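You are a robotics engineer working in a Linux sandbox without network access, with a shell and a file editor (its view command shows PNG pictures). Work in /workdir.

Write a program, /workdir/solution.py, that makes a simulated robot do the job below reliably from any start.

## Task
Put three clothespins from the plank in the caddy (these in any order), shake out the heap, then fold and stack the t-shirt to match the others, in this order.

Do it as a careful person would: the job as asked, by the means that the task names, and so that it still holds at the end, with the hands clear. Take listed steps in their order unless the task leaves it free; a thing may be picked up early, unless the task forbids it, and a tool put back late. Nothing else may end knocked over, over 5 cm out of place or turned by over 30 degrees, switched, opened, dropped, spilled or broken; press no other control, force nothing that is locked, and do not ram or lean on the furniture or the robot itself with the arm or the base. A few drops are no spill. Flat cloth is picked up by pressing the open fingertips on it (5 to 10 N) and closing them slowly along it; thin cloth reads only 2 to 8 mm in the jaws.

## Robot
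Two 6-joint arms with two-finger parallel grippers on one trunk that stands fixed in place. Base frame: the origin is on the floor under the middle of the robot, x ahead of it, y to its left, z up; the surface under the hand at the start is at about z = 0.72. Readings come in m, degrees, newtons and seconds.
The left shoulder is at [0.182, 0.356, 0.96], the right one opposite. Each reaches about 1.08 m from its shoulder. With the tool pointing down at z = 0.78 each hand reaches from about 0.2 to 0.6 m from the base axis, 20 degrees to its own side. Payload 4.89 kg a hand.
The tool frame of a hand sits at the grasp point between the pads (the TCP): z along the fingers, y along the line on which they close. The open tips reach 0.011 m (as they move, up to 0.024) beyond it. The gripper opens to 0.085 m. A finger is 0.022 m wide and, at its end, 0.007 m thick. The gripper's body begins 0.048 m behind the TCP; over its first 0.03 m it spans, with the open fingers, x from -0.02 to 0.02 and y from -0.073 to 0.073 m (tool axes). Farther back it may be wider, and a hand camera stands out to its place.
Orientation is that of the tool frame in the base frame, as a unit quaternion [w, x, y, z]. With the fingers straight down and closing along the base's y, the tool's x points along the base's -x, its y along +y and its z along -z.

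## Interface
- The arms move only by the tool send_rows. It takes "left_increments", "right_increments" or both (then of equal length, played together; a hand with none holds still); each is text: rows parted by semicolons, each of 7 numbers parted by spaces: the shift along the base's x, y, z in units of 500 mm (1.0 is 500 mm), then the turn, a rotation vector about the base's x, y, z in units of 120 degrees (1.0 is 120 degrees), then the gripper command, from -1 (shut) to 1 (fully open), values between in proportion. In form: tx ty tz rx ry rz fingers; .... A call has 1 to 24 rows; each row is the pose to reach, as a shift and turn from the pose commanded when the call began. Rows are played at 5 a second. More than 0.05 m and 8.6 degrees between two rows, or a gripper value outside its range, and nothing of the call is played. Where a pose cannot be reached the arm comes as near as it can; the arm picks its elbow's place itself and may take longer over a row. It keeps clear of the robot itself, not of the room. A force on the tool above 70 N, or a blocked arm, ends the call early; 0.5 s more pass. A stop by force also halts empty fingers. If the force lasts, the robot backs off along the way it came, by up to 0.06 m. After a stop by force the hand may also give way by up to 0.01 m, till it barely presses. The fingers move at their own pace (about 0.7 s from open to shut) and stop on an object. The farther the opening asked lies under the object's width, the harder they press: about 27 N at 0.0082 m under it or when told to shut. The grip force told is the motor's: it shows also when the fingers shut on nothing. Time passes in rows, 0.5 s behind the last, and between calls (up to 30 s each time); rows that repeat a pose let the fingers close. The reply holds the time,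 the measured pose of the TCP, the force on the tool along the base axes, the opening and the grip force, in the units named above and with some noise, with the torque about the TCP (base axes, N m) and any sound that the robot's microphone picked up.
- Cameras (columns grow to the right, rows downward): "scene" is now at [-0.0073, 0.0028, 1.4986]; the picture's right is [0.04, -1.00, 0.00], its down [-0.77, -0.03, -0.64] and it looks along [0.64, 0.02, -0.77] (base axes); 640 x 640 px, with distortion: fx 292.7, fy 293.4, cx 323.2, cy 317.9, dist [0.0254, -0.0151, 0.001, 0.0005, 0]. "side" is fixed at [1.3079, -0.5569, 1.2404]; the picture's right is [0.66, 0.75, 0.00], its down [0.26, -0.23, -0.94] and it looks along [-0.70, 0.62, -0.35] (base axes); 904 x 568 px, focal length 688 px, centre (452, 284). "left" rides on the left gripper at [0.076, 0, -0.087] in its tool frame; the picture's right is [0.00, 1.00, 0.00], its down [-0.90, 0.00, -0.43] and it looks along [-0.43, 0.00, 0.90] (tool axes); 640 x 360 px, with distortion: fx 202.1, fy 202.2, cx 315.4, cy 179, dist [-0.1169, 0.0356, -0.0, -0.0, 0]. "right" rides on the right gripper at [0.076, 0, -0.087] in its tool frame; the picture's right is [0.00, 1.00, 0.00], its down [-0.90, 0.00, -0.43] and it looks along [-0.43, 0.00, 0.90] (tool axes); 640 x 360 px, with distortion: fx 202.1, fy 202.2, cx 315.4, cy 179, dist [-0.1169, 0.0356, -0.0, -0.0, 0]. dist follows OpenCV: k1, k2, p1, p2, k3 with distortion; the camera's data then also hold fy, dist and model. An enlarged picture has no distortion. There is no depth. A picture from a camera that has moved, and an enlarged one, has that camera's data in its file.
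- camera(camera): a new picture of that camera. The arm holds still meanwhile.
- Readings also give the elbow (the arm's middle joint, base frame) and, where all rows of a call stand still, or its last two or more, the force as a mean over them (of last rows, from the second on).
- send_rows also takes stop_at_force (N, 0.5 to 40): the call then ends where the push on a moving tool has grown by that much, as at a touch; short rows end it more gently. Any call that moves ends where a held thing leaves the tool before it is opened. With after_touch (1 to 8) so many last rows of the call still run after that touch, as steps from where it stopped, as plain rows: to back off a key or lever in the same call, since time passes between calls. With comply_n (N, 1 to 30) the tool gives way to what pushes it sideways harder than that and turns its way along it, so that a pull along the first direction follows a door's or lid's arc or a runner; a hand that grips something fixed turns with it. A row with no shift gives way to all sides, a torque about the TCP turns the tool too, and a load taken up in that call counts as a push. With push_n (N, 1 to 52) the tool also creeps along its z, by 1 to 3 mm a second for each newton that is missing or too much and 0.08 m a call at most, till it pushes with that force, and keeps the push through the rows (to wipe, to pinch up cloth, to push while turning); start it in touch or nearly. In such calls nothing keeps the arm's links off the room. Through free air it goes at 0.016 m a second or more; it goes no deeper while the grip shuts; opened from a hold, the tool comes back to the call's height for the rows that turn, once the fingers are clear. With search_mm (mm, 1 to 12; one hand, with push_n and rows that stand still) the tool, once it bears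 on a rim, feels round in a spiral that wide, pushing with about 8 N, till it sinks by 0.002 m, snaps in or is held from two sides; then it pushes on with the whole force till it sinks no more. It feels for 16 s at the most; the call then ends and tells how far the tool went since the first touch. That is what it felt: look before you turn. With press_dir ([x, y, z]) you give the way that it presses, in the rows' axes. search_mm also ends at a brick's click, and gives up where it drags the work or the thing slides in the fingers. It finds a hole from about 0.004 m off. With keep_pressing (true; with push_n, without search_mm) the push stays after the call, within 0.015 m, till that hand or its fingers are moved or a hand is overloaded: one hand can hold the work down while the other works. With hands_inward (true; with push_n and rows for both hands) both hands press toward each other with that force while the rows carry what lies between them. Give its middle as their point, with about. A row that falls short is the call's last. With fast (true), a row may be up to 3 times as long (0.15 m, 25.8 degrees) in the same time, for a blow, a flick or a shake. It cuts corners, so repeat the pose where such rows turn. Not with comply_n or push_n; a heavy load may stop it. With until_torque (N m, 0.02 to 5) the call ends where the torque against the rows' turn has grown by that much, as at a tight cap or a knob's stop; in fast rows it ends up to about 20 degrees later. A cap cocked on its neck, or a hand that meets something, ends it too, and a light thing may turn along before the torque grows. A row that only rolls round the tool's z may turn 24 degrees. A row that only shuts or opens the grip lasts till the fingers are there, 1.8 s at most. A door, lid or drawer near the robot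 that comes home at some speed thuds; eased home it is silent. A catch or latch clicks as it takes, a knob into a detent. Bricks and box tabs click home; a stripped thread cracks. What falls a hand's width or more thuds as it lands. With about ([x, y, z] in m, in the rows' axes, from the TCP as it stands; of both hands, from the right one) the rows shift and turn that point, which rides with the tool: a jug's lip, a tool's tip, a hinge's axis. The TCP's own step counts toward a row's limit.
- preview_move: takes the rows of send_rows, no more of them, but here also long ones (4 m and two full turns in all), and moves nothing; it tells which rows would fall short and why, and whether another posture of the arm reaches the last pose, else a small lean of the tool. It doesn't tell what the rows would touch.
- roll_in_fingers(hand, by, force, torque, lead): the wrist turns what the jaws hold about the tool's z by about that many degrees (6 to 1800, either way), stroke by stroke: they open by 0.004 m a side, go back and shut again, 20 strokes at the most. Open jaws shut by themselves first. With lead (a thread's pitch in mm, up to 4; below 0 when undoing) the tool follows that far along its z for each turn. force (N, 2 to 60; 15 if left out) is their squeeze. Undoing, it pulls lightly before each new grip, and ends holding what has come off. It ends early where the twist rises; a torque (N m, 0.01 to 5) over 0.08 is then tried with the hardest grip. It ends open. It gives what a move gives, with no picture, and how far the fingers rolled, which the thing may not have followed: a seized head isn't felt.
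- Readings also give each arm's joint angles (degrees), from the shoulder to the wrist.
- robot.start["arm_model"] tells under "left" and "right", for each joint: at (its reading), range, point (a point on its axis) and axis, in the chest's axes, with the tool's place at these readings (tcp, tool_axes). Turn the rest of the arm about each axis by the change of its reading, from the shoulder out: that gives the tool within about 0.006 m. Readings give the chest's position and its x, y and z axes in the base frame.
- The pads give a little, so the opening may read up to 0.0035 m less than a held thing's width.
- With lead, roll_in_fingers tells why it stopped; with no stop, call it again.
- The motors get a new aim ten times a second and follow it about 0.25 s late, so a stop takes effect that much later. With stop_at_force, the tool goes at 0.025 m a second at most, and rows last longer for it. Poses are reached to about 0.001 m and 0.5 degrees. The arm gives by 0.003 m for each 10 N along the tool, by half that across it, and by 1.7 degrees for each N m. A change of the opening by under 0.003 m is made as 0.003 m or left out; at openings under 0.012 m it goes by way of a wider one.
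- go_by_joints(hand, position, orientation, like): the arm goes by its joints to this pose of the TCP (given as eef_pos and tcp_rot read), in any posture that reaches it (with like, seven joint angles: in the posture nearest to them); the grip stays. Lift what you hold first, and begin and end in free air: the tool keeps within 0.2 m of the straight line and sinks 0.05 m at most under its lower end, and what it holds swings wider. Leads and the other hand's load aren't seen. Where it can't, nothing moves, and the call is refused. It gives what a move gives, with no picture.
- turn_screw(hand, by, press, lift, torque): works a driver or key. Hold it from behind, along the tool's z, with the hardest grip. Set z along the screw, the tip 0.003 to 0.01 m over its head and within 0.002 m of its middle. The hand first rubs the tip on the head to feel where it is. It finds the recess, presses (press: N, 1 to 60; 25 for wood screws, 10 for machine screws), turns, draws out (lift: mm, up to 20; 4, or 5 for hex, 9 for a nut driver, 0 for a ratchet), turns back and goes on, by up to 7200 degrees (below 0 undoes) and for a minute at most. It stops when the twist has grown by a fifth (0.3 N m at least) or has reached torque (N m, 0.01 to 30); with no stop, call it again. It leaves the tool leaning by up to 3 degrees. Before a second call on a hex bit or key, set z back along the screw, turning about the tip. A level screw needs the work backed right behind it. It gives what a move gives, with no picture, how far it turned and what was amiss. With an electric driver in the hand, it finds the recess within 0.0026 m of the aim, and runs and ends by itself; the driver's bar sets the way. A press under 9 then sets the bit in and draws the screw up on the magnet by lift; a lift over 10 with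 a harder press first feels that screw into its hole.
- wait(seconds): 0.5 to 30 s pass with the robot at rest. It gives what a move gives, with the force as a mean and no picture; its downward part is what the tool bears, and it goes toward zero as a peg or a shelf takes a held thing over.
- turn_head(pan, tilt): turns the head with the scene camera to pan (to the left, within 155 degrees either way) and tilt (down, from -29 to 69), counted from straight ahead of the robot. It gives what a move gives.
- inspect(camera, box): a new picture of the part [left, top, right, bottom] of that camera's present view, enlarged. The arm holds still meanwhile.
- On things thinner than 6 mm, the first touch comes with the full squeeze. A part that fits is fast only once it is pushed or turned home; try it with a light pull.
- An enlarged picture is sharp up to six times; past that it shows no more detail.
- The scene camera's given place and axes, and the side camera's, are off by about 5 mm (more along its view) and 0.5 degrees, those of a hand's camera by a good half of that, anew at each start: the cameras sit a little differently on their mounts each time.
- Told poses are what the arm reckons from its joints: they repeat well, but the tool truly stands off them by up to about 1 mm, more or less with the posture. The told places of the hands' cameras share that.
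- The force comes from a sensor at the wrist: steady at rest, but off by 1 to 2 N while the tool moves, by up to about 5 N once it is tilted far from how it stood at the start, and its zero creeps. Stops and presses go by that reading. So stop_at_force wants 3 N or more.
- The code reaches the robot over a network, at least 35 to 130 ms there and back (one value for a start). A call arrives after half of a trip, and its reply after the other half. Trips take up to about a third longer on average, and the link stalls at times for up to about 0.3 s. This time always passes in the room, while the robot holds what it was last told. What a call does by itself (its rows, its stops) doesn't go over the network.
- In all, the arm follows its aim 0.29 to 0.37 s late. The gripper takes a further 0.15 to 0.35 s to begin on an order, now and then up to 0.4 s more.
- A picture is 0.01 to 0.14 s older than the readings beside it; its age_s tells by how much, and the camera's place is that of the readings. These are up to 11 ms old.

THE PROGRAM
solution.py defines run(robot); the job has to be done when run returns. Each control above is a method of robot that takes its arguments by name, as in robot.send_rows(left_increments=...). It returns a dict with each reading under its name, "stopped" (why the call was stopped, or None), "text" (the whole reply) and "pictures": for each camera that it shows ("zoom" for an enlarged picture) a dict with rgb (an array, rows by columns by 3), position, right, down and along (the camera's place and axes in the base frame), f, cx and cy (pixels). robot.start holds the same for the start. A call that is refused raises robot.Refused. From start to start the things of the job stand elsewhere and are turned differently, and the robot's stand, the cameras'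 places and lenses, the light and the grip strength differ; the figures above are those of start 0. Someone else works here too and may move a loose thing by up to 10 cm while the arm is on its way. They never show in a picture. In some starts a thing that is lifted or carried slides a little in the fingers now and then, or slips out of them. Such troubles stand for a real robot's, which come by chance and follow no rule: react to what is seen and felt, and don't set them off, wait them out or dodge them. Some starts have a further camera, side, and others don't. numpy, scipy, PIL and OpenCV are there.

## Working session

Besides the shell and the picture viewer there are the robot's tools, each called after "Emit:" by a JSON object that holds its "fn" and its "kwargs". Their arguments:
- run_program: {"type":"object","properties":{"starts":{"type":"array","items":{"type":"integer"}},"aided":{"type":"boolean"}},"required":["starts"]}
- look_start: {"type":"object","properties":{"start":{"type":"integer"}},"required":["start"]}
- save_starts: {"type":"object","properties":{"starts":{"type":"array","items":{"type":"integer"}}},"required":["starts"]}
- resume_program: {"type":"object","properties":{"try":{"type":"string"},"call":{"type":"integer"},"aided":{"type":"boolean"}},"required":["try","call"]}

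Start 0 reads:
time_s: 0.0
left_eef_pos: [0.3464, 0.6793, 1.0543]
left_tcp_rot: [0.0, 0.001, 1.0, 0.0]
left_force: [0.0, 0.0, 0.0]
left_moment: [0.0, 0.0, 0.0]
left_finger_gap: 0.0853
left_gripper_force: 0.1
left_joint angles: [-62.5, -16.9, 0.0, 117.3, 100.4, 90.0, -62.6]
left_elbow: [0.009, 0.3071, 1.3671]
right_eef_pos: [0.556, -0.0689, 1.0839]
right_tcp_rot: [0.0, 0.0, 1.0, 0.001]
right_force: [0.0, 0.0, 0.0]
right_moment: [0.0, 0.0, 0.0]
right_finger_gap: 0.0853
right_gripper_force: 0.0
right_joint angles: [22.6, 14.1, 0.0, 82.7, 96.9, 90.0, 22.6]
right_elbow: [0.1528, -0.3738, 1.372]
chest position: [0.0001, -0.0, 0.96]
chest axes: [[1.0, -0.0004, 0.0], [0.0004, 1.0, 0.0], [0.0, 0.0, 1.0]]
head pan, tilt: [2.0, 50.5]
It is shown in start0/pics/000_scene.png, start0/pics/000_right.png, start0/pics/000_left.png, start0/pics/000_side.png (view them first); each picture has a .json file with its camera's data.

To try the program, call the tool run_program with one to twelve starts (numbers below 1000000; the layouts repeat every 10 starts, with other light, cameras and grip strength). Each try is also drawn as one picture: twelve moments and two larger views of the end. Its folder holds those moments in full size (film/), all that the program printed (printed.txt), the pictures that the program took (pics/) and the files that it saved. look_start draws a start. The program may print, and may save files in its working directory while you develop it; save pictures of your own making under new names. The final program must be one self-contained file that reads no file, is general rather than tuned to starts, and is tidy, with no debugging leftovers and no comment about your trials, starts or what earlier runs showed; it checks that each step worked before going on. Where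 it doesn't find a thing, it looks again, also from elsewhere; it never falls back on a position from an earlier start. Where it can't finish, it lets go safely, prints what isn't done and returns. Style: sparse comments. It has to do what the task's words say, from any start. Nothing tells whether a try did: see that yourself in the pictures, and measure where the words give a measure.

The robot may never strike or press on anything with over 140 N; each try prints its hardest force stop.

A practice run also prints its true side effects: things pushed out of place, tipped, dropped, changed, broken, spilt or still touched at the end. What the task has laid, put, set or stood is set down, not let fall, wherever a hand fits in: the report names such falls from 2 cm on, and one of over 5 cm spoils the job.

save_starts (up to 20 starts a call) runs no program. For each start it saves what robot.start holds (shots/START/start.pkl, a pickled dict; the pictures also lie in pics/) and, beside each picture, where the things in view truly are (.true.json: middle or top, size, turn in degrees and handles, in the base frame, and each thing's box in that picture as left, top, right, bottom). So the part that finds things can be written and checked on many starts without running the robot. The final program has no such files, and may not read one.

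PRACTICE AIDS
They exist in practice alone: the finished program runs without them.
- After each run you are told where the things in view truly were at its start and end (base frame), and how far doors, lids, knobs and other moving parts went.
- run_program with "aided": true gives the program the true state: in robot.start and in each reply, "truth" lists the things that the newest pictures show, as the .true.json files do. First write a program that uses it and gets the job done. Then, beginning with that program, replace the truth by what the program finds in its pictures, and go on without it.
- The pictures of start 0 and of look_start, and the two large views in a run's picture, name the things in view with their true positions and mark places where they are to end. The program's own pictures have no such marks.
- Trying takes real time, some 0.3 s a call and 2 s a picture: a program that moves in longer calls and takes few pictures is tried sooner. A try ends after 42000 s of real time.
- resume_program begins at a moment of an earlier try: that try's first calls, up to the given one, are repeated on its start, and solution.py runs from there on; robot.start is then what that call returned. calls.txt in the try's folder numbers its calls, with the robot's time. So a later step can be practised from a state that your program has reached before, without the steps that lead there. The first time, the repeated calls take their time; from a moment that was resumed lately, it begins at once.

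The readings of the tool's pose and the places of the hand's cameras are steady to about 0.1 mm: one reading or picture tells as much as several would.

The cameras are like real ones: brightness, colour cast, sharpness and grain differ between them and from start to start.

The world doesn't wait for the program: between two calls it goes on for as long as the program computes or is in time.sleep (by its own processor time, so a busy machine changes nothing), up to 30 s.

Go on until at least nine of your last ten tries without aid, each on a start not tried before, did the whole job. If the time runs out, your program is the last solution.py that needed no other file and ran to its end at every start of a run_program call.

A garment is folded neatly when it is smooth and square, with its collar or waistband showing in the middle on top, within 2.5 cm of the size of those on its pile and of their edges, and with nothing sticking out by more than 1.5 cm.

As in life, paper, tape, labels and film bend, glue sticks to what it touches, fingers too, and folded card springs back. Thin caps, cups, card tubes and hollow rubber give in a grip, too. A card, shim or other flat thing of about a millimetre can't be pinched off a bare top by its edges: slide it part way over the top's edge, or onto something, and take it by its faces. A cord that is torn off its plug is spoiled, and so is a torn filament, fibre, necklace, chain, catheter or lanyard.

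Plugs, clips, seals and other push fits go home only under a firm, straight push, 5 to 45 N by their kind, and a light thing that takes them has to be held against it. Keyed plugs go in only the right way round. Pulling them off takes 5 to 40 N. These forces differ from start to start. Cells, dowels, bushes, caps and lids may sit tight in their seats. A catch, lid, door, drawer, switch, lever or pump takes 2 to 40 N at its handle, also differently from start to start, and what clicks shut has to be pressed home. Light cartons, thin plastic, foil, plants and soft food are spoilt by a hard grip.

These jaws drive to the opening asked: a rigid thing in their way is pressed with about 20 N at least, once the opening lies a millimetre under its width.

```bash
cd /workdir; ls -laR . | head -60; nproc; free -g; python3 -c "import numpy, scipy, cv2, PIL, sys; print(sys.version, numpy.__version__, scipy.__version__, cv2.__version__)"; pip list 2>/dev/null | head -50
```

```text
.:
total 16
drwxr-xr-x  4 agent agent 4096 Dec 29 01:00 .
drwxr-xr-x 22 root  root  4096 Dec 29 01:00 ..
drwxr-xr-x  2 agent agent 4096 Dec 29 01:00 pics
drwxr-xr-x  3 agent agent 4096 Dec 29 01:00 start0

./pics:
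total 8
drwxr-xr-x 2 agent agent 4096 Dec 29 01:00 .
drwxr-xr-x 4 agent agent 4096 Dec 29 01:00 ..

./start0:
total 12
drwxr-xr-x 3 agent agent 4096 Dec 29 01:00 .
drwxr-xr-x 4 agent agent 4096 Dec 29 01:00 ..
drwxr-xr-x 2 agent agent 4096 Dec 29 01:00 pics

./start0/pics:
total 1884
drwxr-xr-x 2 agent agent   4096 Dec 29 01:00 .
drwxr-xr-x 3 agent agent   4096 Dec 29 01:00 ..
-rw-r--r-- 1 agent agent    269 Jan  1  1970 000_left.json
-rw-r--r-- 1 agent agent 277269 Jan  1  1970 000_left.png
-rw-r--r-- 1 agent agent    270 Jan  1  1970 000_right.json
-rw-r--r-- 1 agent agent 342298 Jan  1  1970 000_right.png
-rw-r--r-- 1 agent agent    274 Jan  1  1970 000_scene.json
-rw-r--r-- 1 agent agent 551359 Jan  1  1970 000_scene.png
-rw-r--r-- 1 agent agent    198 Jan  1  1970 000_side.json
-rw-r--r-- 1 agent agent 727947 Jan  1  1970 000_side.png
2
               total        used        free      shared  buff/cache   available
Mem:               3           0           3           0           0           3
Swap:              0           0           0
3.13.15 (main, Aug  5 2026, 12:25:43) [GCC 15.3.0] 2.3.5 1.16.1 4.12.0
```

View /workdir/start0/pics/000_scene.png

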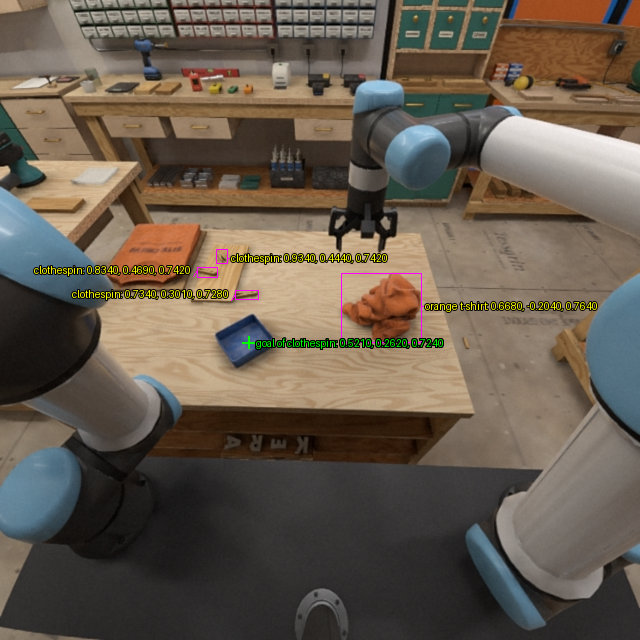

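View /workdir/start0/pics/000_side.png

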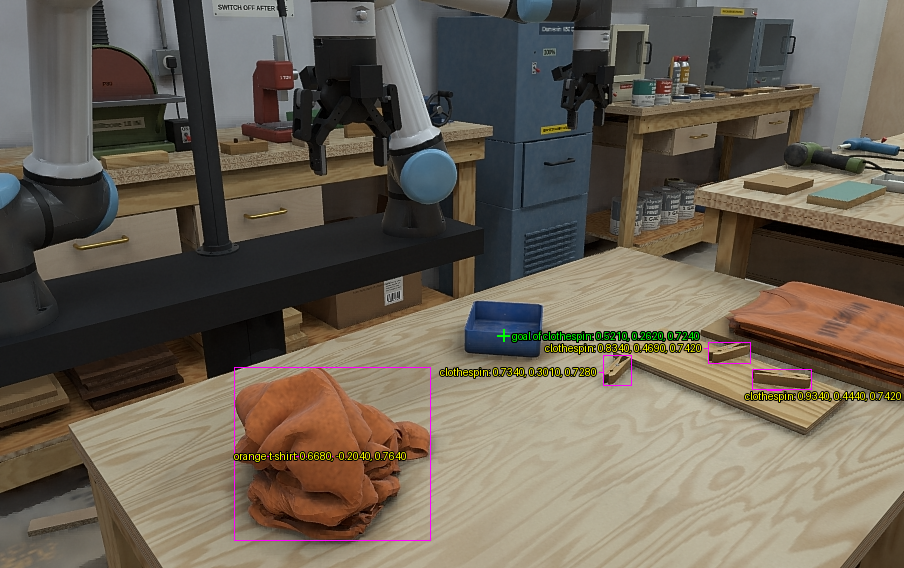

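View /workdir/start0/pics/000_right.png

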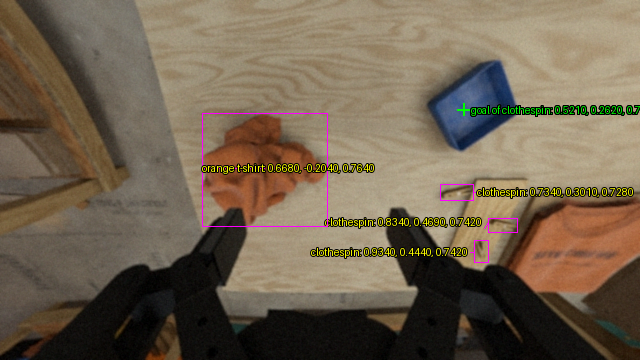

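View /workdir/start0/pics/000_left.png

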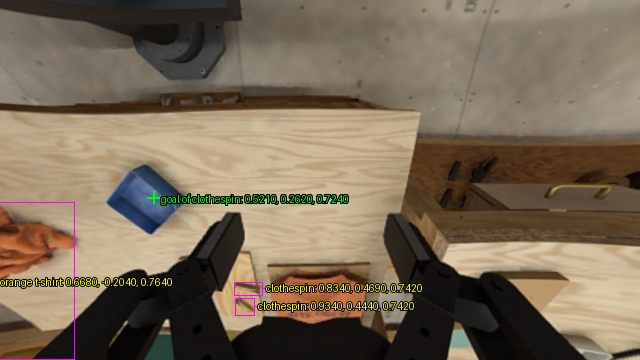

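Emit:
{"fn": "save_starts", "kwargs": {"starts": [0,1,2,3,4,5,6,7,8,9,10,11,12,13,14,15,16,17,18,19]}}

```text
shots/0: start.pkl, pics/000_scene.true.json, pics/000_right.true.json, pics/000_left.true.json, pics/000_side.true.json
shots/1: start.pkl, pics/000_scene.true.json, pics/000_right.true.json, pics/000_left.true.json, pics/000_side.true.json
shots/2: start.pkl, pics/000_scene.true.json, pics/000_right.true.json, pics/000_left.true.json, pics/000_side.true.json
shots/3: start.pkl, pics/000_scene.true.json, pics/000_right.true.json, pics/000_left.true.json, pics/000_side.true.json
shots/4: start.pkl, pics/000_scene.true.json, pics/000_right.true.json, pics/000_left.true.json, pics/000_side.true.json
shots/5: start.pkl, pics/000_scene.true.json, pics/000_right.true.json, pics/000_left.true.json, pics/000_side.true.json
shots/6: start.pkl, pics/000_scene.true.json, pics/000_right.true.json, pics/000_left.true.json, pics/000_side.true.json
shots/7: start.pkl, pics/000_scene.true.json, pics/000_right.true.json, pics/000_left.true.json, pics/000_side.true.json
shots/8: start.pkl, pics/000_scene.true.json, pics/000_right.true.json, pics/000_left.true.json, pics/000_side.true.json
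shots/9: start.pkl, pics/000_scene.true.json, pics/000_right.true.json, pics/000_left.true.json, pics/000_side.true.json
shots/10: start.pkl, pics/000_scene.true.json, pics/000_right.true.json, pics/000_left.true.json, pics/000_side.true.json
shots/11: start.pkl, pics/000_scene.true.json, pics/000_right.true.json, pics/000_left.true.json, pics/000_side.true.json
shots/12: start.pkl, pics/000_scene.true.json, pics/000_right.true.json, pics/000_left.true.json, pics/000_side.true.json
shots/13: start.pkl, pics/000_scene.true.json, pics/000_right.true.json, pics/000_left.true.json, pics/000_side.true.json
shots/14: start.pkl, pics/000_scene.true.json, pics/000_right.true.json, pics/000_left.true.json, pics/000_side.true.json
shots/15: start.pkl, pics/000_scene.true.json, pics/000_right.true.json, pics/000_left.true.json, pics/000_side.true.json
shots/16: start.pkl, pics/000_scene.true.json, pics/000_right.true.json, pics/000_left.true.json, pics/000_side.true.json
shots/17: start.pkl, pics/000_scene.true.json, pics/000_right.true.json, pics/000_left.true.json, pics/000_side.true.json
shots/18: start.pkl, pics/000_scene.true.json, pics/000_right.true.json, pics/000_left.true.json, pics/000_side.true.json
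shots/19: start.pkl, pics/000_scene.true.json, pics/000_right.true.json, pics/000_left.true.json, pics/000_side.true.json
```

```bash
cd /workdir; cat start0/pics/*.json; echo; ls -R shots | head -40
```

```text
{"position": [0.2698, 0.6799, 1.1401], "right": [0.0013, 1.0, 0.0007], "down": [0.9027, -0.0015, 0.4302], "along": [0.4302, 0.0002, -0.9027], "f": 202.1, "cx": 315.4, "cy": 179.0, "fy": 202.2, "dist": [-0.1169, 0.0356, -0.0, -0.0, 0], "model": "radial", "age_s": 0.112}{"position": [0.4798, -0.0693, 1.1699], "right": [0.0005, 1.0, 0.0019], "down": [0.9026, -0.0013, 0.4305], "along": [0.4305, 0.0014, -0.9026], "f": 202.1, "cx": 315.4, "cy": 179.0, "fy": 202.2, "dist": [-0.1169, 0.0356, -0.0, -0.0, 0], "model": "radial", "age_s": 0.113}{"position": [-0.0073, 0.0028, 1.4986], "right": [0.035, -0.9994, 0.0], "down": [-0.7715, -0.027, -0.6357], "along": [0.6353, 0.0222, -0.7719], "f": 292.7, "cx": 323.2, "cy": 317.9, "fy": 293.4, "dist": [0.0254, -0.0151, 0.001, 0.0005, 0], "model": "radial", "age_s": 0.112}{"position": [1.3079, -0.5569, 1.2404], "right": [0.6622, 0.7493, 0.0], "down": [0.2601, -0.2299, -0.9378], "along": [-0.7027, 0.6211, -0.3471], "f": 687.5, "cx": 452.0, "cy": 284.0, "age_s": 0.102}
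shots:
0
1
10
11
12
13
14
15
16
17
18
19
2
3
4
5
6
7
8
9

shots/0:
pics
start.pkl

shots/0/pics:
000_left.json
000_left.png
000_left.true.json
000_right.json
000_right.png
000_right.true.json
000_scene.json
000_scene.png
000_scene.true.json
000_side.json
000_side.png
000_side.true.json
```

```bash
cd /workdir; for s in 0 1 2 3 4 5 6 7 8 9; do echo "== $s"; cat shots/$s/pics/000_scene.true.json; echo; ls shots/$s/pics | tr '\n' ' '; echo; done; python3 -c "
import pickle
d=pickle.load(open('shots/0/start.pkl','rb'))
for k,v in d.items():
    if k=='pictures':
        for c,p in v.items(): print(c,{a:(b if a!='rgb' else b.shape) for a,b in p.items()})
    else: print(k,repr(v))
"
```

```text
== 0
{"time_s": 0.0, "things": [{"name": "clothespin", "centre": [0.734, 0.301, 0.728], "size": [0.08, 0.018, 0.016], "yaw": -76.0, "tilt": 0, "foot_top_z": [0.72, 0.736], "box": [235, 290, 258, 299]}, {"name": "peg tub", "top": [0.521, 0.262, 0.724], "size": [0.124, 0.134], "yaw": -140.0}, {"name": "clothespin", "centre": [0.834, 0.469, 0.742], "size": [0.08, 0.018, 0.016], "yaw": -104.0, "tilt": 0, "foot_top_z": [0.734, 0.75], "box": [197, 267, 217, 277]}, {"name": "clothespin", "centre": [0.934, 0.444, 0.742], "size": [0.08, 0.018, 0.016], "yaw": 33.0, "tilt": 0, "foot_top_z": [0.734, 0.75], "box": [216, 249, 227, 263]}, {"name": "orange t-shirt", "centre": [0.668, -0.204, 0.764], "corners": [[0.64, -0.298, 0.782], [0.779, -0.234, 0.723], [0.67, -0.043, 0.727], [0.551, -0.144, 0.722]], "top_z": 0.865, "own_corners": [[0.751, -0.159, 0.724], [0.666, -0.226, 0.722], [0.692, -0.054, 0.732], [0.755, -0.232, 0.721]], "lies_open": 0.12, "neck": [0.554, -0.218, 0.724], "box": [341, 273, 421, 342]}]}
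000_left.json 000_left.png 000_left.true.json 000_right.json 000_right.png 000_right.true.json 000_scene.json 000_scene.png 000_scene.true.json 000_side.json 000_side.png 000_side.true.json 
== 1
{"time_s": 0.0, "things": [{"name": "clothespin", "centre": [0.789, 0.293, 0.742], "size": [0.08, 0.018, 0.016], "yaw": 89.0, "tilt": 0, "foot_top_z": [0.734, 0.75], "box": [207, 253, 233, 261]}, {"name": "peg tub", "top": [0.489, 0.235, 0.724], "size": [0.124, 0.134], "yaw": 23.0}, {"name": "clothespin", "centre": [0.968, 0.325, 0.728], "size": [0.08, 0.018, 0.016], "yaw": -77.0, "tilt": 0, "foot_top_z": [0.72, 0.736], "box": [207, 219, 231, 230]}, {"name": "clothespin", "centre": [0.875, 0.389, 0.729], "size": [0.08, 0.018, 0.016], "yaw": 176.0, "tilt": 90, "foot_top_z": [0.72, 0.738], "box": [190, 233, 202, 252]}, {"name": "orange t-shirt", "centre": [0.589, -0.317, 0.764], "corners": [[0.551, -0.408, 0.782], [0.696, -0.359, 0.723], [0.607, -0.157, 0.727], [0.478, -0.246, 0.722]], "top_z": 0.864, "own_corners": [[0.677, -0.282, 0.724], [0.585, -0.339, 0.722], [0.628, -0.171, 0.732], [0.673, -0.354, 0.721]], "lies_open": 0.12, "neck": [0.474, -0.32, 0.724], "box": [367, 255, 464, 339]}, {"name": "plank", "centre": [0.759, 0.293, 0.727], "size": [0.15, 0.32, 0.014], "yaw": 89.0, "tilt": 0, "foot_top_z": [0.72, 0.734], "box": [185, 232, 249, 308]}, {"name": "folded orange t-shirt", "centre": [0.838, 0.592, 0.763], "size": [0.286, 0.372, 0.02], "yaw": 90.0, "tilt": 0, "foot_top_z": [0.754, 0.773], "box": [64, 208, 180, 289]}, {"name": "folded orange t-shirt", "centre": [0.821, 0.601, 0.743], "size": [0.286, 0.372, 0.02], "yaw": 87.0, "tilt": 0, "foot_top_z": [0.73, 0.756], "box": [64, 216, 182, 295]}, {"name": "caddy", "centre": [0.489, 0.235, 0.742], "size": [0.13, 0.14, 0.045],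 "yaw": 23.0, "tilt": 0, "foot_top_z": [0.72, 0.765], "box": [193, 305, 259, 366]}, {"name": "shirt board", "centre": [0.83, 0.596, 0.727], "size": [0.3, 0.37, 0.014], "yaw": 88.0, "tilt": 0, "foot_top_z": [0.72, 0.734], "box": [57, 216, 189, 300]}]}
000_left.json 000_left.png 000_left.true.json 000_right.json 000_right.png 000_right.true.json 000_scene.json 000_scene.png 000_scene.true.json 000_side.json 000_side.png 000_side.true.json 
== 2
{"time_s": 0.0, "things": [{"name": "clothespin", "centre": [0.796, -0.028, 0.742], "size": [0.08, 0.018, 0.016], "yaw": 90.0, "tilt": 0, "foot_top_z": [0.734, 0.75], "box": [190, 328, 218, 343]}, {"name": "peg tub", "top": [0.593, -0.027, 0.736], "size": [0.124, 0.134], "yaw": 172.0}, {"name": "clothespin", "centre": [0.953, -0.016, 0.736], "size": [0.08, 0.018, 0.016], "yaw": -4.0, "tilt": 12, "foot_top_z": [0.72, 0.753], "box": [187, 302, 195, 316]}, {"name": "clothespin", "centre": [0.693, -0.163, 0.728], "size": [0.08, 0.018, 0.016], "yaw": -152.0, "tilt": 0, "foot_top_z": [0.72, 0.736], "box": [245, 337, 268, 353]}, {"name": "orange t-shirt", "centre": [0.626, -0.714, 0.764], "corners": [[0.705, -0.797, 0.723], [0.71, -0.576, 0.727], [0.528, -0.627, 0.729], [0.553, -0.78, 0.782]], "top_z": 0.864, "own_corners": [[0.72, -0.718, 0.724], [0.613, -0.731, 0.722], [0.723, -0.597, 0.732], [0.686, -0.782, 0.721]], "lies_open": 0.12, "neck": [0.521, -0.667, 0.724], "box": [367, 264, 446, 330]}, {"name": "caddy", "centre": [0.59, -0.027, 0.754], "size": [0.13, 0.14, 0.045], "yaw": 172.0, "tilt": 9, "foot_top_z": [0.72, 0.788], "box": [189, 352, 250, 413]}, {"name": "plank", "centre": [0.766, -0.028, 0.727], "size": [0.15, 0.32, 0.014], "yaw": 90.0, "tilt": 0, "foot_top_z": [0.72, 0.734], "box": [174, 306, 246, 388]}, {"name": "folded orange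 t-shirt", "centre": [0.851, 0.253, 0.763], "size": [0.286, 0.372, 0.02], "yaw": 94.0, "tilt": 0, "foot_top_z": [0.754, 0.773], "box": [43, 302, 161, 413]}, {"name": "folded orange t-shirt", "centre": [0.834, 0.255, 0.743], "size": [0.286, 0.372, 0.02], "yaw": 91.0, "tilt": 0, "foot_top_z": [0.73, 0.756], "box": [43, 309, 160, 420]}, {"name": "shirt board", "centre": [0.842, 0.256, 0.727], "size": [0.3, 0.37, 0.014], "yaw": 93.0, "tilt": 0, "foot_top_z": [0.72, 0.734], "box": [43, 306, 171, 438]}]}
000_left.json 000_left.png 000_left.true.json 000_right.json 000_right.png 000_right.true.json 000_scene.json 000_scene.png 000_scene.true.json 000_side.json 000_side.png 000_side.true.json 
== 3
{"time_s": 0.0, "things": [{"name": "clothespin", "centre": [0.579, -0.501, 0.742], "size": [0.08, 0.018, 0.016], "yaw": 66.0, "tilt": 0, "foot_top_z": [0.734, 0.75], "box": [432, 309, 460, 320]}, {"name": "peg tub", "top": [0.655, -0.36, 0.724], "size": [0.124, 0.134], "yaw": -108.0}, {"name": "clothespin", "centre": [0.528, -0.391, 0.728], "size": [0.08, 0.018, 0.016], "yaw": 105.0, "tilt": 0, "foot_top_z": [0.72, 0.736], "box": [403, 327, 430, 342]}, {"name": "clothespin", "centre": [0.716, -0.582, 0.739], "size": [0.08, 0.018, 0.016], "yaw": -31.0, "tilt": 17, "foot_top_z": [0.72, 0.758], "box": [448, 275, 456, 289]}, {"name": "orange t-shirt", "centre": [0.785, 0.112, 0.764], "corners": [[0.824, 0.203, 0.782], [0.678, 0.155, 0.723], [0.765, -0.047, 0.727], [0.91, 0.074, 0.729]], "top_z": 0.864, "own_corners": [[0.697, 0.078, 0.724], [0.789, 0.134, 0.722], [0.744, -0.034, 0.732], [0.702, 0.15, 0.721]], "lies_open": 0.12, "neck": [0.9, 0.113, 0.724], "box": [207, 252, 293, 320]}, {"name": "plank", "centre": [0.545, -0.52, 0.727], "size": [0.15, 0.32, 0.014], "yaw": -90.0, "tilt": 0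, "foot_top_z": [0.72, 0.734], "box": [416, 285, 504, 375]}, {"name": "caddy", "centre": [0.655, -0.36, 0.742], "size": [0.13, 0.14, 0.045], "yaw": -108.0, "tilt": 0, "foot_top_z": [0.72, 0.765], "box": [372, 280, 417, 325]}, {"name": "folded orange t-shirt", "centre": [0.508, -0.81, 0.763], "size": [0.286, 0.372, 0.02], "yaw": -87.0, "tilt": 0, "foot_top_z": [0.754, 0.773], "box": [489, 273, 646, 360]}, {"name": "folded orange t-shirt", "centre": [0.525, -0.814, 0.743], "size": [0.286, 0.372, 0.02], "yaw": -89.0, "tilt": 0, "foot_top_z": [0.73, 0.756], "box": [488, 289, 640, 362]}]}
000_left.json 000_left.png 000_left.true.json 000_right.json 000_right.png 000_right.true.json 000_scene.json 000_scene.png 000_scene.true.json 000_side.json 000_side.png 000_side.true.json 
== 4
{"time_s": 0.0, "things": [{"name": "clothespin", "centre": [0.657, 0.379, 0.728], "size": [0.08, 0.018, 0.016], "yaw": 98.0, "tilt": 0, "foot_top_z": [0.72, 0.736], "box": [175, 314, 201, 325]}, {"name": "peg tub", "top": [0.762, 0.198, 0.734], "size": [0.124, 0.134], "yaw": 64.0}, {"name": "clothespin", "centre": [1.083, 0.337, 0.728], "size": [0.08, 0.018, 0.016], "yaw": 11.0, "tilt": 0, "foot_top_z": [0.72, 0.736], "box": [212, 234, 219, 249]}, {"name": "clothespin", "centre": [0.89, 0.293, 0.742], "size": [0.08, 0.018, 0.016], "yaw": 86.0, "tilt": 0, "foot_top_z": [0.734, 0.75], "box": [209, 265, 231, 271]}, {"name": "orange t-shirt", "centre": [0.687, -0.353, 0.764], "corners": [[0.762, -0.44, 0.723], [0.777, -0.22, 0.727], [0.592, -0.262, 0.729], [0.611, -0.416, 0.782]], "top_z": 0.864, "own_corners": [[0.781, -0.362, 0.724], [0.673, -0.37, 0.722], [0.789, -0.241, 0.732], [0.743, -0.424, 0.721]], "lies_open": 0.12, "neck": [0.584, -0.302, 0.724], "box": [355, 260, 428, 320]}, {"name": "caddy",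 "centre": [0.762, 0.195, 0.753], "size": [0.13, 0.14, 0.045], "yaw": 64.0, "tilt": 7, "foot_top_z": [0.72, 0.786], "box": [216, 267, 267, 309]}, {"name": "plank", "centre": [0.86, 0.295, 0.727], "size": [0.15, 0.32, 0.014], "yaw": 86.0, "tilt": 0, "foot_top_z": [0.72, 0.734], "box": [189, 249, 245, 309]}]}
000_left.json 000_left.png 000_left.true.json 000_right.json 000_right.png 000_right.true.json 000_scene.json 000_scene.png 000_scene.true.json 000_side.json 000_side.png 000_side.true.json 
== 5
{"time_s": 0.0, "things": [{"name": "clothespin", "centre": [1.087, 0.194, 0.728], "size": [0.08, 0.018, 0.016], "yaw": 176.0, "tilt": 0, "foot_top_z": [0.72, 0.736], "box": [255, 251, 263, 266]}, {"name": "peg tub", "top": [0.701, 0.302, 0.737], "size": [0.124, 0.134], "yaw": 126.0}, {"name": "clothespin", "centre": [0.873, 0.238, 0.728], "size": [0.08, 0.018, 0.016], "yaw": -36.0, "tilt": 0, "foot_top_z": [0.72, 0.736], "box": [231, 286, 250, 303]}, {"name": "clothespin", "centre": [0.88, 0.38, 0.742], "size": [0.08, 0.018, 0.016], "yaw": 89.0, "tilt": 0, "foot_top_z": [0.734, 0.75], "box": [188, 288, 213, 295]}, {"name": "orange t-shirt", "centre": [0.586, -0.268, 0.764], "corners": [[0.655, -0.36, 0.723], [0.686, -0.142, 0.727], [0.53, -0.149, 0.722], [0.506, -0.325, 0.782]], "top_z": 0.865, "own_corners": [[0.679, -0.284, 0.724], [0.571, -0.284, 0.722], [0.697, -0.164, 0.732], [0.637, -0.343, 0.721]], "lies_open": 0.12, "neck": [0.488, -0.209, 0.724], "box": [353, 312, 437, 382]}]}
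000_left.json 000_left.png 000_left.true.json 000_right.json 000_right.png 000_right.true.json 000_scene.json 000_scene.png 000_scene.true.json 000_side.json 000_side.png 000_side.true.json 
== 6
{"time_s": 0.0, "things": [{"name": "clothespin", "centre": [0.311, -0.368, 0.728], "size": [0.08, 0.018, 0.016], "yaw": 148.0, "tilt": 0, "foot_top_z": [0.72, 0.736], "box": [403, 366, 414, 395]}, {"name": "clothespin", "centre": [0.326, -0.452, 0.728], "size": [0.08, 0.018, 0.016], "yaw": 164.0, "tilt": 0, "foot_top_z": [0.72, 0.736], "box": [426, 354, 439, 375]}, {"name": "clothespin", "centre": [0.551, -0.615, 0.742], "size": [0.08, 0.018, 0.016], "yaw": -89.0, "tilt": 0, "foot_top_z": [0.734, 0.75], "box": [431, 291, 455, 303]}, {"name": "orange t-shirt", "centre": [0.784, 0.017, 0.764], "corners": [[0.721, 0.113, 0.723], [0.677, -0.103, 0.727], [0.833, -0.105, 0.722], [0.868, 0.069, 0.782]], "top_z": 0.864, "own_corners": [[0.692, 0.039, 0.724], [0.8, 0.032, 0.722], [0.668, -0.08, 0.732], [0.738, 0.095, 0.721]], "lies_open": 0.12, "neck": [0.879, -0.048, 0.724], "box": [210, 248, 285, 314]}, {"name": "plank", "centre": [0.581, -0.614, 0.727], "size": [0.15, 0.32, 0.014], "yaw": -89.0, "tilt": 0, "foot_top_z": [0.72, 0.734], "box": [397, 258, 486, 335]}, {"name": "folded orange t-shirt", "centre": [0.474, -0.88, 0.763], "size": [0.286, 0.372, 0.02], "yaw": -89.0, "tilt": 0, "foot_top_z": [0.754, 0.773], "box": [469, 258, 506, 301]}]}
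000_left.json 000_left.png 000_left.true.json 000_right.json 000_right.png 000_right.true.json 000_scene.json 000_scene.png 000_scene.true.json 000_side.json 000_side.png 000_side.true.json 
== 7
{"time_s": 0.0, "things": [{"name": "clothespin", "centre": [0.631, 0.135, 0.728], "size": [0.08, 0.018, 0.016], "yaw": 63.0, "tilt": 0, "foot_top_z": [0.72, 0.736], "box": [235, 323, 257, 333]}, {"name": "peg tub", "top": [0.48, 0.06, 0.724], "size": [0.124, 0.134], "yaw": -13.0}, {"name": "clothespin", "centre": [1.026, 0.162, 0.728], "size": [0.08, 0.018, 0.016], "yaw": 108.0, "tilt": 0, "foot_top_z": [0.72, 0.736], "box": [227, 255, 246, 265]}, {"name": "clothespin", "centre": [0.831, 0.126, 0.742], "size": [0.08, 0.018, 0.016], "yaw": 75.0, "tilt": 0, "foot_top_z": [0.734, 0.75], "box": [235, 283, 256, 290]}, {"name": "orange t-shirt", "centre": [0.627, -0.486, 0.764], "corners": [[0.709, -0.565, 0.723], [0.705, -0.345, 0.727], [0.552, -0.377, 0.722], [0.557, -0.555, 0.782]], "top_z": 0.865, "own_corners": [[0.721, -0.486, 0.724], [0.614, -0.504, 0.722], [0.719, -0.365, 0.732], [0.689, -0.552, 0.721]], "lies_open": 0.12, "neck": [0.52, -0.443, 0.724], "box": [366, 267, 439, 326]}, {"name": "caddy", "centre": [0.48, 0.06, 0.742], "size": [0.13, 0.14, 0.045], "yaw": -13.0, "tilt": 0, "foot_top_z": [0.72, 0.765], "box": [244, 337, 293, 379]}]}
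000_left.json 000_left.png 000_left.true.json 000_right.json 000_right.png 000_right.true.json 000_scene.json 000_scene.png 000_scene.true.json 000_side.json 000_side.png 000_side.true.json 
== 8
{"time_s": 0.0, "things": [{"name": "clothespin", "centre": [1.018, 0.379, 0.729], "size": [0.08, 0.018, 0.016], "yaw": -94.0, "tilt": 90, "foot_top_z": [0.72, 0.738], "box": [261, 207, 282, 216]}, {"name": "peg tub", "top": [0.458, 0.45, 0.724], "size": [0.124, 0.134], "yaw": -15.0}, {"name": "clothespin", "centre": [0.862, 0.458, 0.742], "size": [0.08, 0.018, 0.016], "yaw": 105.0, "tilt": 0, "foot_top_z": [0.734, 0.75], "box": [228, 228, 251, 237]}, {"name": "clothespin", "centre": [0.888, 0.24, 0.728], "size": [0.08, 0.018, 0.016], "yaw": -157.0, "tilt": 0, "foot_top_z": [0.72, 0.736], "box": [295, 228, 304, 246]}, {"name": "orange t-shirt", "centre": [0.693, -0.237, 0.764], "corners": [[0.625, -0.308, 0.782], [0.778, -0.315, 0.723], [0.769, -0.095, 0.727], [0.616, -0.131, 0.722]], "top_z": 0.864, "own_corners": [[0.788, -0.236, 0.724], [0.681, -0.256, 0.722], [0.783, -0.115, 0.732], [0.757, -0.302, 0.721]], "lies_open": 0.12, "neck": [0.586, -0.198, 0.724], "box": [391, 254, 477, 320]}, {"name": "caddy", "centre": [0.458, 0.45, 0.742], "size": [0.13, 0.14, 0.045], "yaw": -15.0, "tilt": 0, "foot_top_z": [0.72, 0.765], "box": [162, 296, 232, 351]}, {"name": "plank", "centre": [0.834, 0.417, 0.727], "size": [0.15, 0.32, 0.014], "yaw": 84.0, "tilt": 0, "foot_top_z": [0.72, 0.734], "box": [209, 211, 283, 278]}]}
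000_left.json 000_left.png 000_left.true.json 000_right.json 000_right.png 000_right.true.json 000_scene.json 000_scene.png 000_scene.true.json 000_side.json 000_side.png 000_side.true.json 
== 9
{"time_s": 0.0, "things": [{"name": "clothespin", "centre": [0.997, 0.338, 0.728], "size": [0.08, 0.018, 0.016], "yaw": -7.0, "tilt": 0, "foot_top_z": [0.72, 0.736], "box": [210, 275, 220, 289]}, {"name": "peg tub", "top": [0.617, 0.221, 0.734], "size": [0.124, 0.134], "yaw": -69.0}, {"name": "clothespin", "centre": [0.846, 0.253, 0.742], "size": [0.08, 0.018, 0.016], "yaw": -74.0, "tilt": 0, "foot_top_z": [0.734, 0.75], "box": [220, 296, 242, 306]}, {"name": "clothespin", "centre": [0.794, 0.314, 0.742], "size": [0.08, 0.018, 0.016], "yaw": 83.0, "tilt": 0, "foot_top_z": [0.734, 0.75], "box": [202, 308, 225, 315]}, {"name": "orange t-shirt", "centre": [0.596, -0.39, 0.764], "corners": [[0.528, -0.461, 0.782], [0.681, -0.468, 0.723], [0.671, -0.248, 0.727], [0.519, -0.284, 0.722]], "top_z": 0.865, "own_corners": [[0.691, -0.389, 0.724], [0.584, -0.409, 0.722], [0.686, -0.268, 0.732], [0.66, -0.455, 0.721]], "lies_open": 0.12, "neck": [0.489, -0.351, 0.724], "box": [364, 299, 441, 362]}, {"name": "caddy", "centre": [0.617, 0.219, 0.752], "size": [0.13, 0.14, 0.045], "yaw": -69.0, "tilt": 6, "foot_top_z": [0.72, 0.784], "box": [209, 321, 259, 369]}, {"name": "plank", "centre": [0.764, 0.318, 0.727], "size": [0.15, 0.32, 0.014], "yaw": 83.0, "tilt": 0, "foot_top_z": [0.72, 0.734], "box": [178, 291, 240, 356]}, {"name": "folded orange t-shirt", "centre": [0.812, 0.601, 0.763], "size": [0.286, 0.372, 0.02], "yaw": 98.0, "tilt": 0, "foot_top_z": [0.754, 0.773], "box": [79, 277, 175, 356]}, {"name": "folded orange t-shirt", "centre": [0.796, 0.598, 0.743], "size": [0.286, 0.372, 0.02],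 "yaw": 96.0, "tilt": 0, "foot_top_z": [0.73, 0.756], "box": [79, 283, 177, 362]}, {"name": "shirt board", "centre": [0.804, 0.604, 0.727], "size": [0.3, 0.37, 0.014], "yaw": 97.0, "tilt": 0, "foot_top_z": [0.72, 0.734], "box": [75, 283, 182, 370]}]}
000_left.json 000_left.png 000_left.true.json 000_right.json 000_right.png 000_right.true.json 000_scene.json 000_scene.png 000_scene.true.json 000_side.json 000_side.png 000_side.true.json 
stopped None
text 'time_s: 0.0\nleft_eef_pos: [0.3464, 0.6793, 1.0543]\nleft_tcp_rot: [0.0, 0.001, 1.0, 0.0]\nleft_force: [0.0, 0.0, 0.0]\nleft_moment: [0.0, 0.0, 0.0]\nleft_finger_gap: 0.0853\nleft_gripper_force: 0.1\nleft_joint angles: [-62.5, -16.9, 0.0, 117.3, 100.4, 90.0, -62.6]\nleft_elbow: [0.009, 0.3071, 1.3671]\nright_eef_pos: [0.556, -0.0689, 1.0839]\nright_tcp_rot: [0.0, 0.0, 1.0, 0.001]\nright_force: [0.0, 0.0, 0.0]\nright_moment: [0.0, 0.0, 0.0]\nright_finger_gap: 0.0853\nright_gripper_force: 0.0\nright_joint angles: [22.6, 14.1, 0.0, 82.7, 96.9, 90.0, 22.6]\nright_elbow: [0.1528, -0.3738, 1.372]\nchest position: [0.0001, -0.0, 0.96]\nchest axes: [[1.0, -0.0004, 0.0], [0.0004, 1.0, 0.0], [0.0, 0.0, 1.0]]\nhead pan, tilt: [2.0, 50.5]'
time_s 0.0
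left_eef_pos [0.3464, 0.6793, 1.0543]
left_tcp_rot [0.0, 0.001, 1.0, 0.0]
left_force [0.0, 0.0, 0.0]
left_moment [0.0, 0.0, 0.0]
left_finger_gap 0.0853
left_gripper_force 0.1
left_joint angles [-62.5, -16.9, 0.0, 117.3, 100.4, 90.0, -62.6]
left_elbow [0.009, 0.3071, 1.3671]
right_eef_pos [0.556, -0.0689, 1.0839]
right_tcp_rot [0.0, 0.0, 1.0, 0.001]
right_force [0.0, 0.0, 0.0]
right_moment [0.0, 0.0, 0.0]
right_finger_gap 0.0853
right_gripper_force 0.0
right_joint angles [22.6, 14.1, 0.0, 82.7, 96.9, 90.0, 22.6]
right_elbow [0.1528, -0.3738, 1.372]
chest position [0.0001, -0.0, 0.96]
chest axes [[1.0, -0.0004, 0.0], [0.0004, 1.0, 0.0], [0.0, 0.0, 1.0]]
head pan, tilt [2.0, 50.5]
scene {'position': array([-0.0073,  0.0028,  1.4986]), 'right': array([ 0.035 , -0.9994,  0.    ]), 'down': array([-0.7715, -0.027 , -0.6357]), 'along': array([ 0.6353,  0.0222, -0.7719]), 'f': 292.7, 'cx': 323.2, 'cy': 317.9, 'fy': 293.4, 'dist': array([ 0.0254, -0.0151,  0.001 ,  0.0005,  0.    ]), 'model': 'radial', 'age_s': 0.112, 'rgb': (640, 640, 3)}
right {'position': array([ 0.4798, -0.0693,  1.1699]), 'right': array([5.0e-04, 1.0e+00, 1.9e-03]), 'down': array([ 0.9026, -0.0013,  0.4305]), 'along': array([ 0.4305,  0.0014, -0.9026]), 'f': 202.1, 'cx': 315.4, 'cy': 179.0, 'fy': 202.2, 'dist': array([-0.1169,  0.0356, -0.    , -0.    ,  0.    ]), 'model': 'radial', 'age_s': 0.113, 'rgb': (360, 640, 3)}
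left {'position': array([0.2698, 0.6799, 1.1401]), 'right': array([1.3e-03, 1.0e+00, 7.0e-04]), 'down': array([ 0.9027, -0.0015,  0.4302]), 'along': array([ 4.302e-01,  2.000e-04, -9.027e-01]), 'f': 202.1, 'cx': 315.4, 'cy': 179.0, 'fy': 202.2, 'dist': array([-0.1169,  0.0356, -0.    , -0.    ,  0.    ]), 'model': 'radial', 'age_s': 0.112, 'rgb': (360, 640, 3)}
side {'position': array([ 1.3079, -0.5569,  1.2404]), 'right': array([0.6622, 0.7493, 0.    ]), 'down': array([ 0.2601, -0.2299, -0.9378]), 'along': array([-0.7027,  0.6211, -0.3471]), 'f': 687.5, 'cx': 452.0, 'cy': 284.0, 'age_s': 0.102, 'rgb': (568, 904, 3)}
arm_model {'left': {'at': [-62.53, -16.9, 0.0, 117.26, 100.36, 89.97, -62.6], 'range': [[-170.0, 170.0], [-95.0, 112.0], [0.0, 0.0], [2.0, 164.0], [-66.0, 273.0], [-170.0, 170.0], [-175.0, 175.0]], 'point': [[0.06, 0.42, 0.0], [0.1824, 0.3564, 0.0], [0.1824, 0.3564, 0.0], [0.0092, 0.3071, 0.4066], [0.1871, 0.6493, 0.3362], [0.2998, 0.5907, 0.3362], [0.3459, 0.6794, 0.2362]], 'axis': [[0.0, 0.0, -1.0], [-0.8873, 0.4612, 0.0], [0.0, 0.0, 0.0], [-0.8873, 0.4612, 0.0], [0.8873, -0.4612, 0.0], [0.4612, 0.8873, 0.0002], [-0.0005, 0.0001, 1.0]], 'slides': [False, False, False, False, False, False, False], 'tcp': [0.346, 0.6794, 0.0942], 'tool_axes': [[-1.0, 0.0011, -0.0005], [0.0011, 1.0, -0.0001], [0.0005, -0.0001, -1.0]]}, 'right': {'at': [22.56, 14.09, 0.0, 82.71, 96.85, 89.95, 22.58], 'range': [[-170.0, 170.0], [-95.0, 112.0], [0.0, 0.0], [2.0, 164.0], [-66.0, 273.0], [-170.0, 170.0], [-175.0, 175.0]], 'point': [[0.06, -0.42, 0.0], [0.0071, -0.2926, 0.0], [0.0071, -0.2926, 0.0], [0.1529, -0.3738, 0.4122], [0.5123, -0.2245, 0.3658], [0.4636, -0.1072, 0.3658], [0.556, -0.0688, 0.2659]], 'axis': [[0.0, 0.0, 1.0], [-0.3836, 0.9235, 0.0], [0.0, 0.0, 0.0], [-0.3836,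 0.9235, 0.0], [0.3836, -0.9235, 0.0], [-0.9235, -0.3836, -0.0009], [0.0005, 0.0011, -1.0]], 'slides': [False, False, False, False, False, False, False], 'tcp': [0.5561, -0.0686, 0.1238], 'tool_axes': [[-1.0, 0.0004, -0.0005], [0.0004, 1.0, 0.0011], [0.0005, 0.0011, -1.0]]}}
```

```bash
cd /workdir; mkdir -p v; python3 -c "
import cv2,numpy as np
for name,ss in (('a',range(0,6)),('b',range(6,12))):
    ims=[cv2.imread(f'shots/{s}/pics/000_scene.png') for s in ss]
    cv2.imwrite(f'v/m_{name}.png',np.vstack([np.hstack(ims[:3]),np.hstack(ims[3:])]))
"
```

```text
(no output)
```

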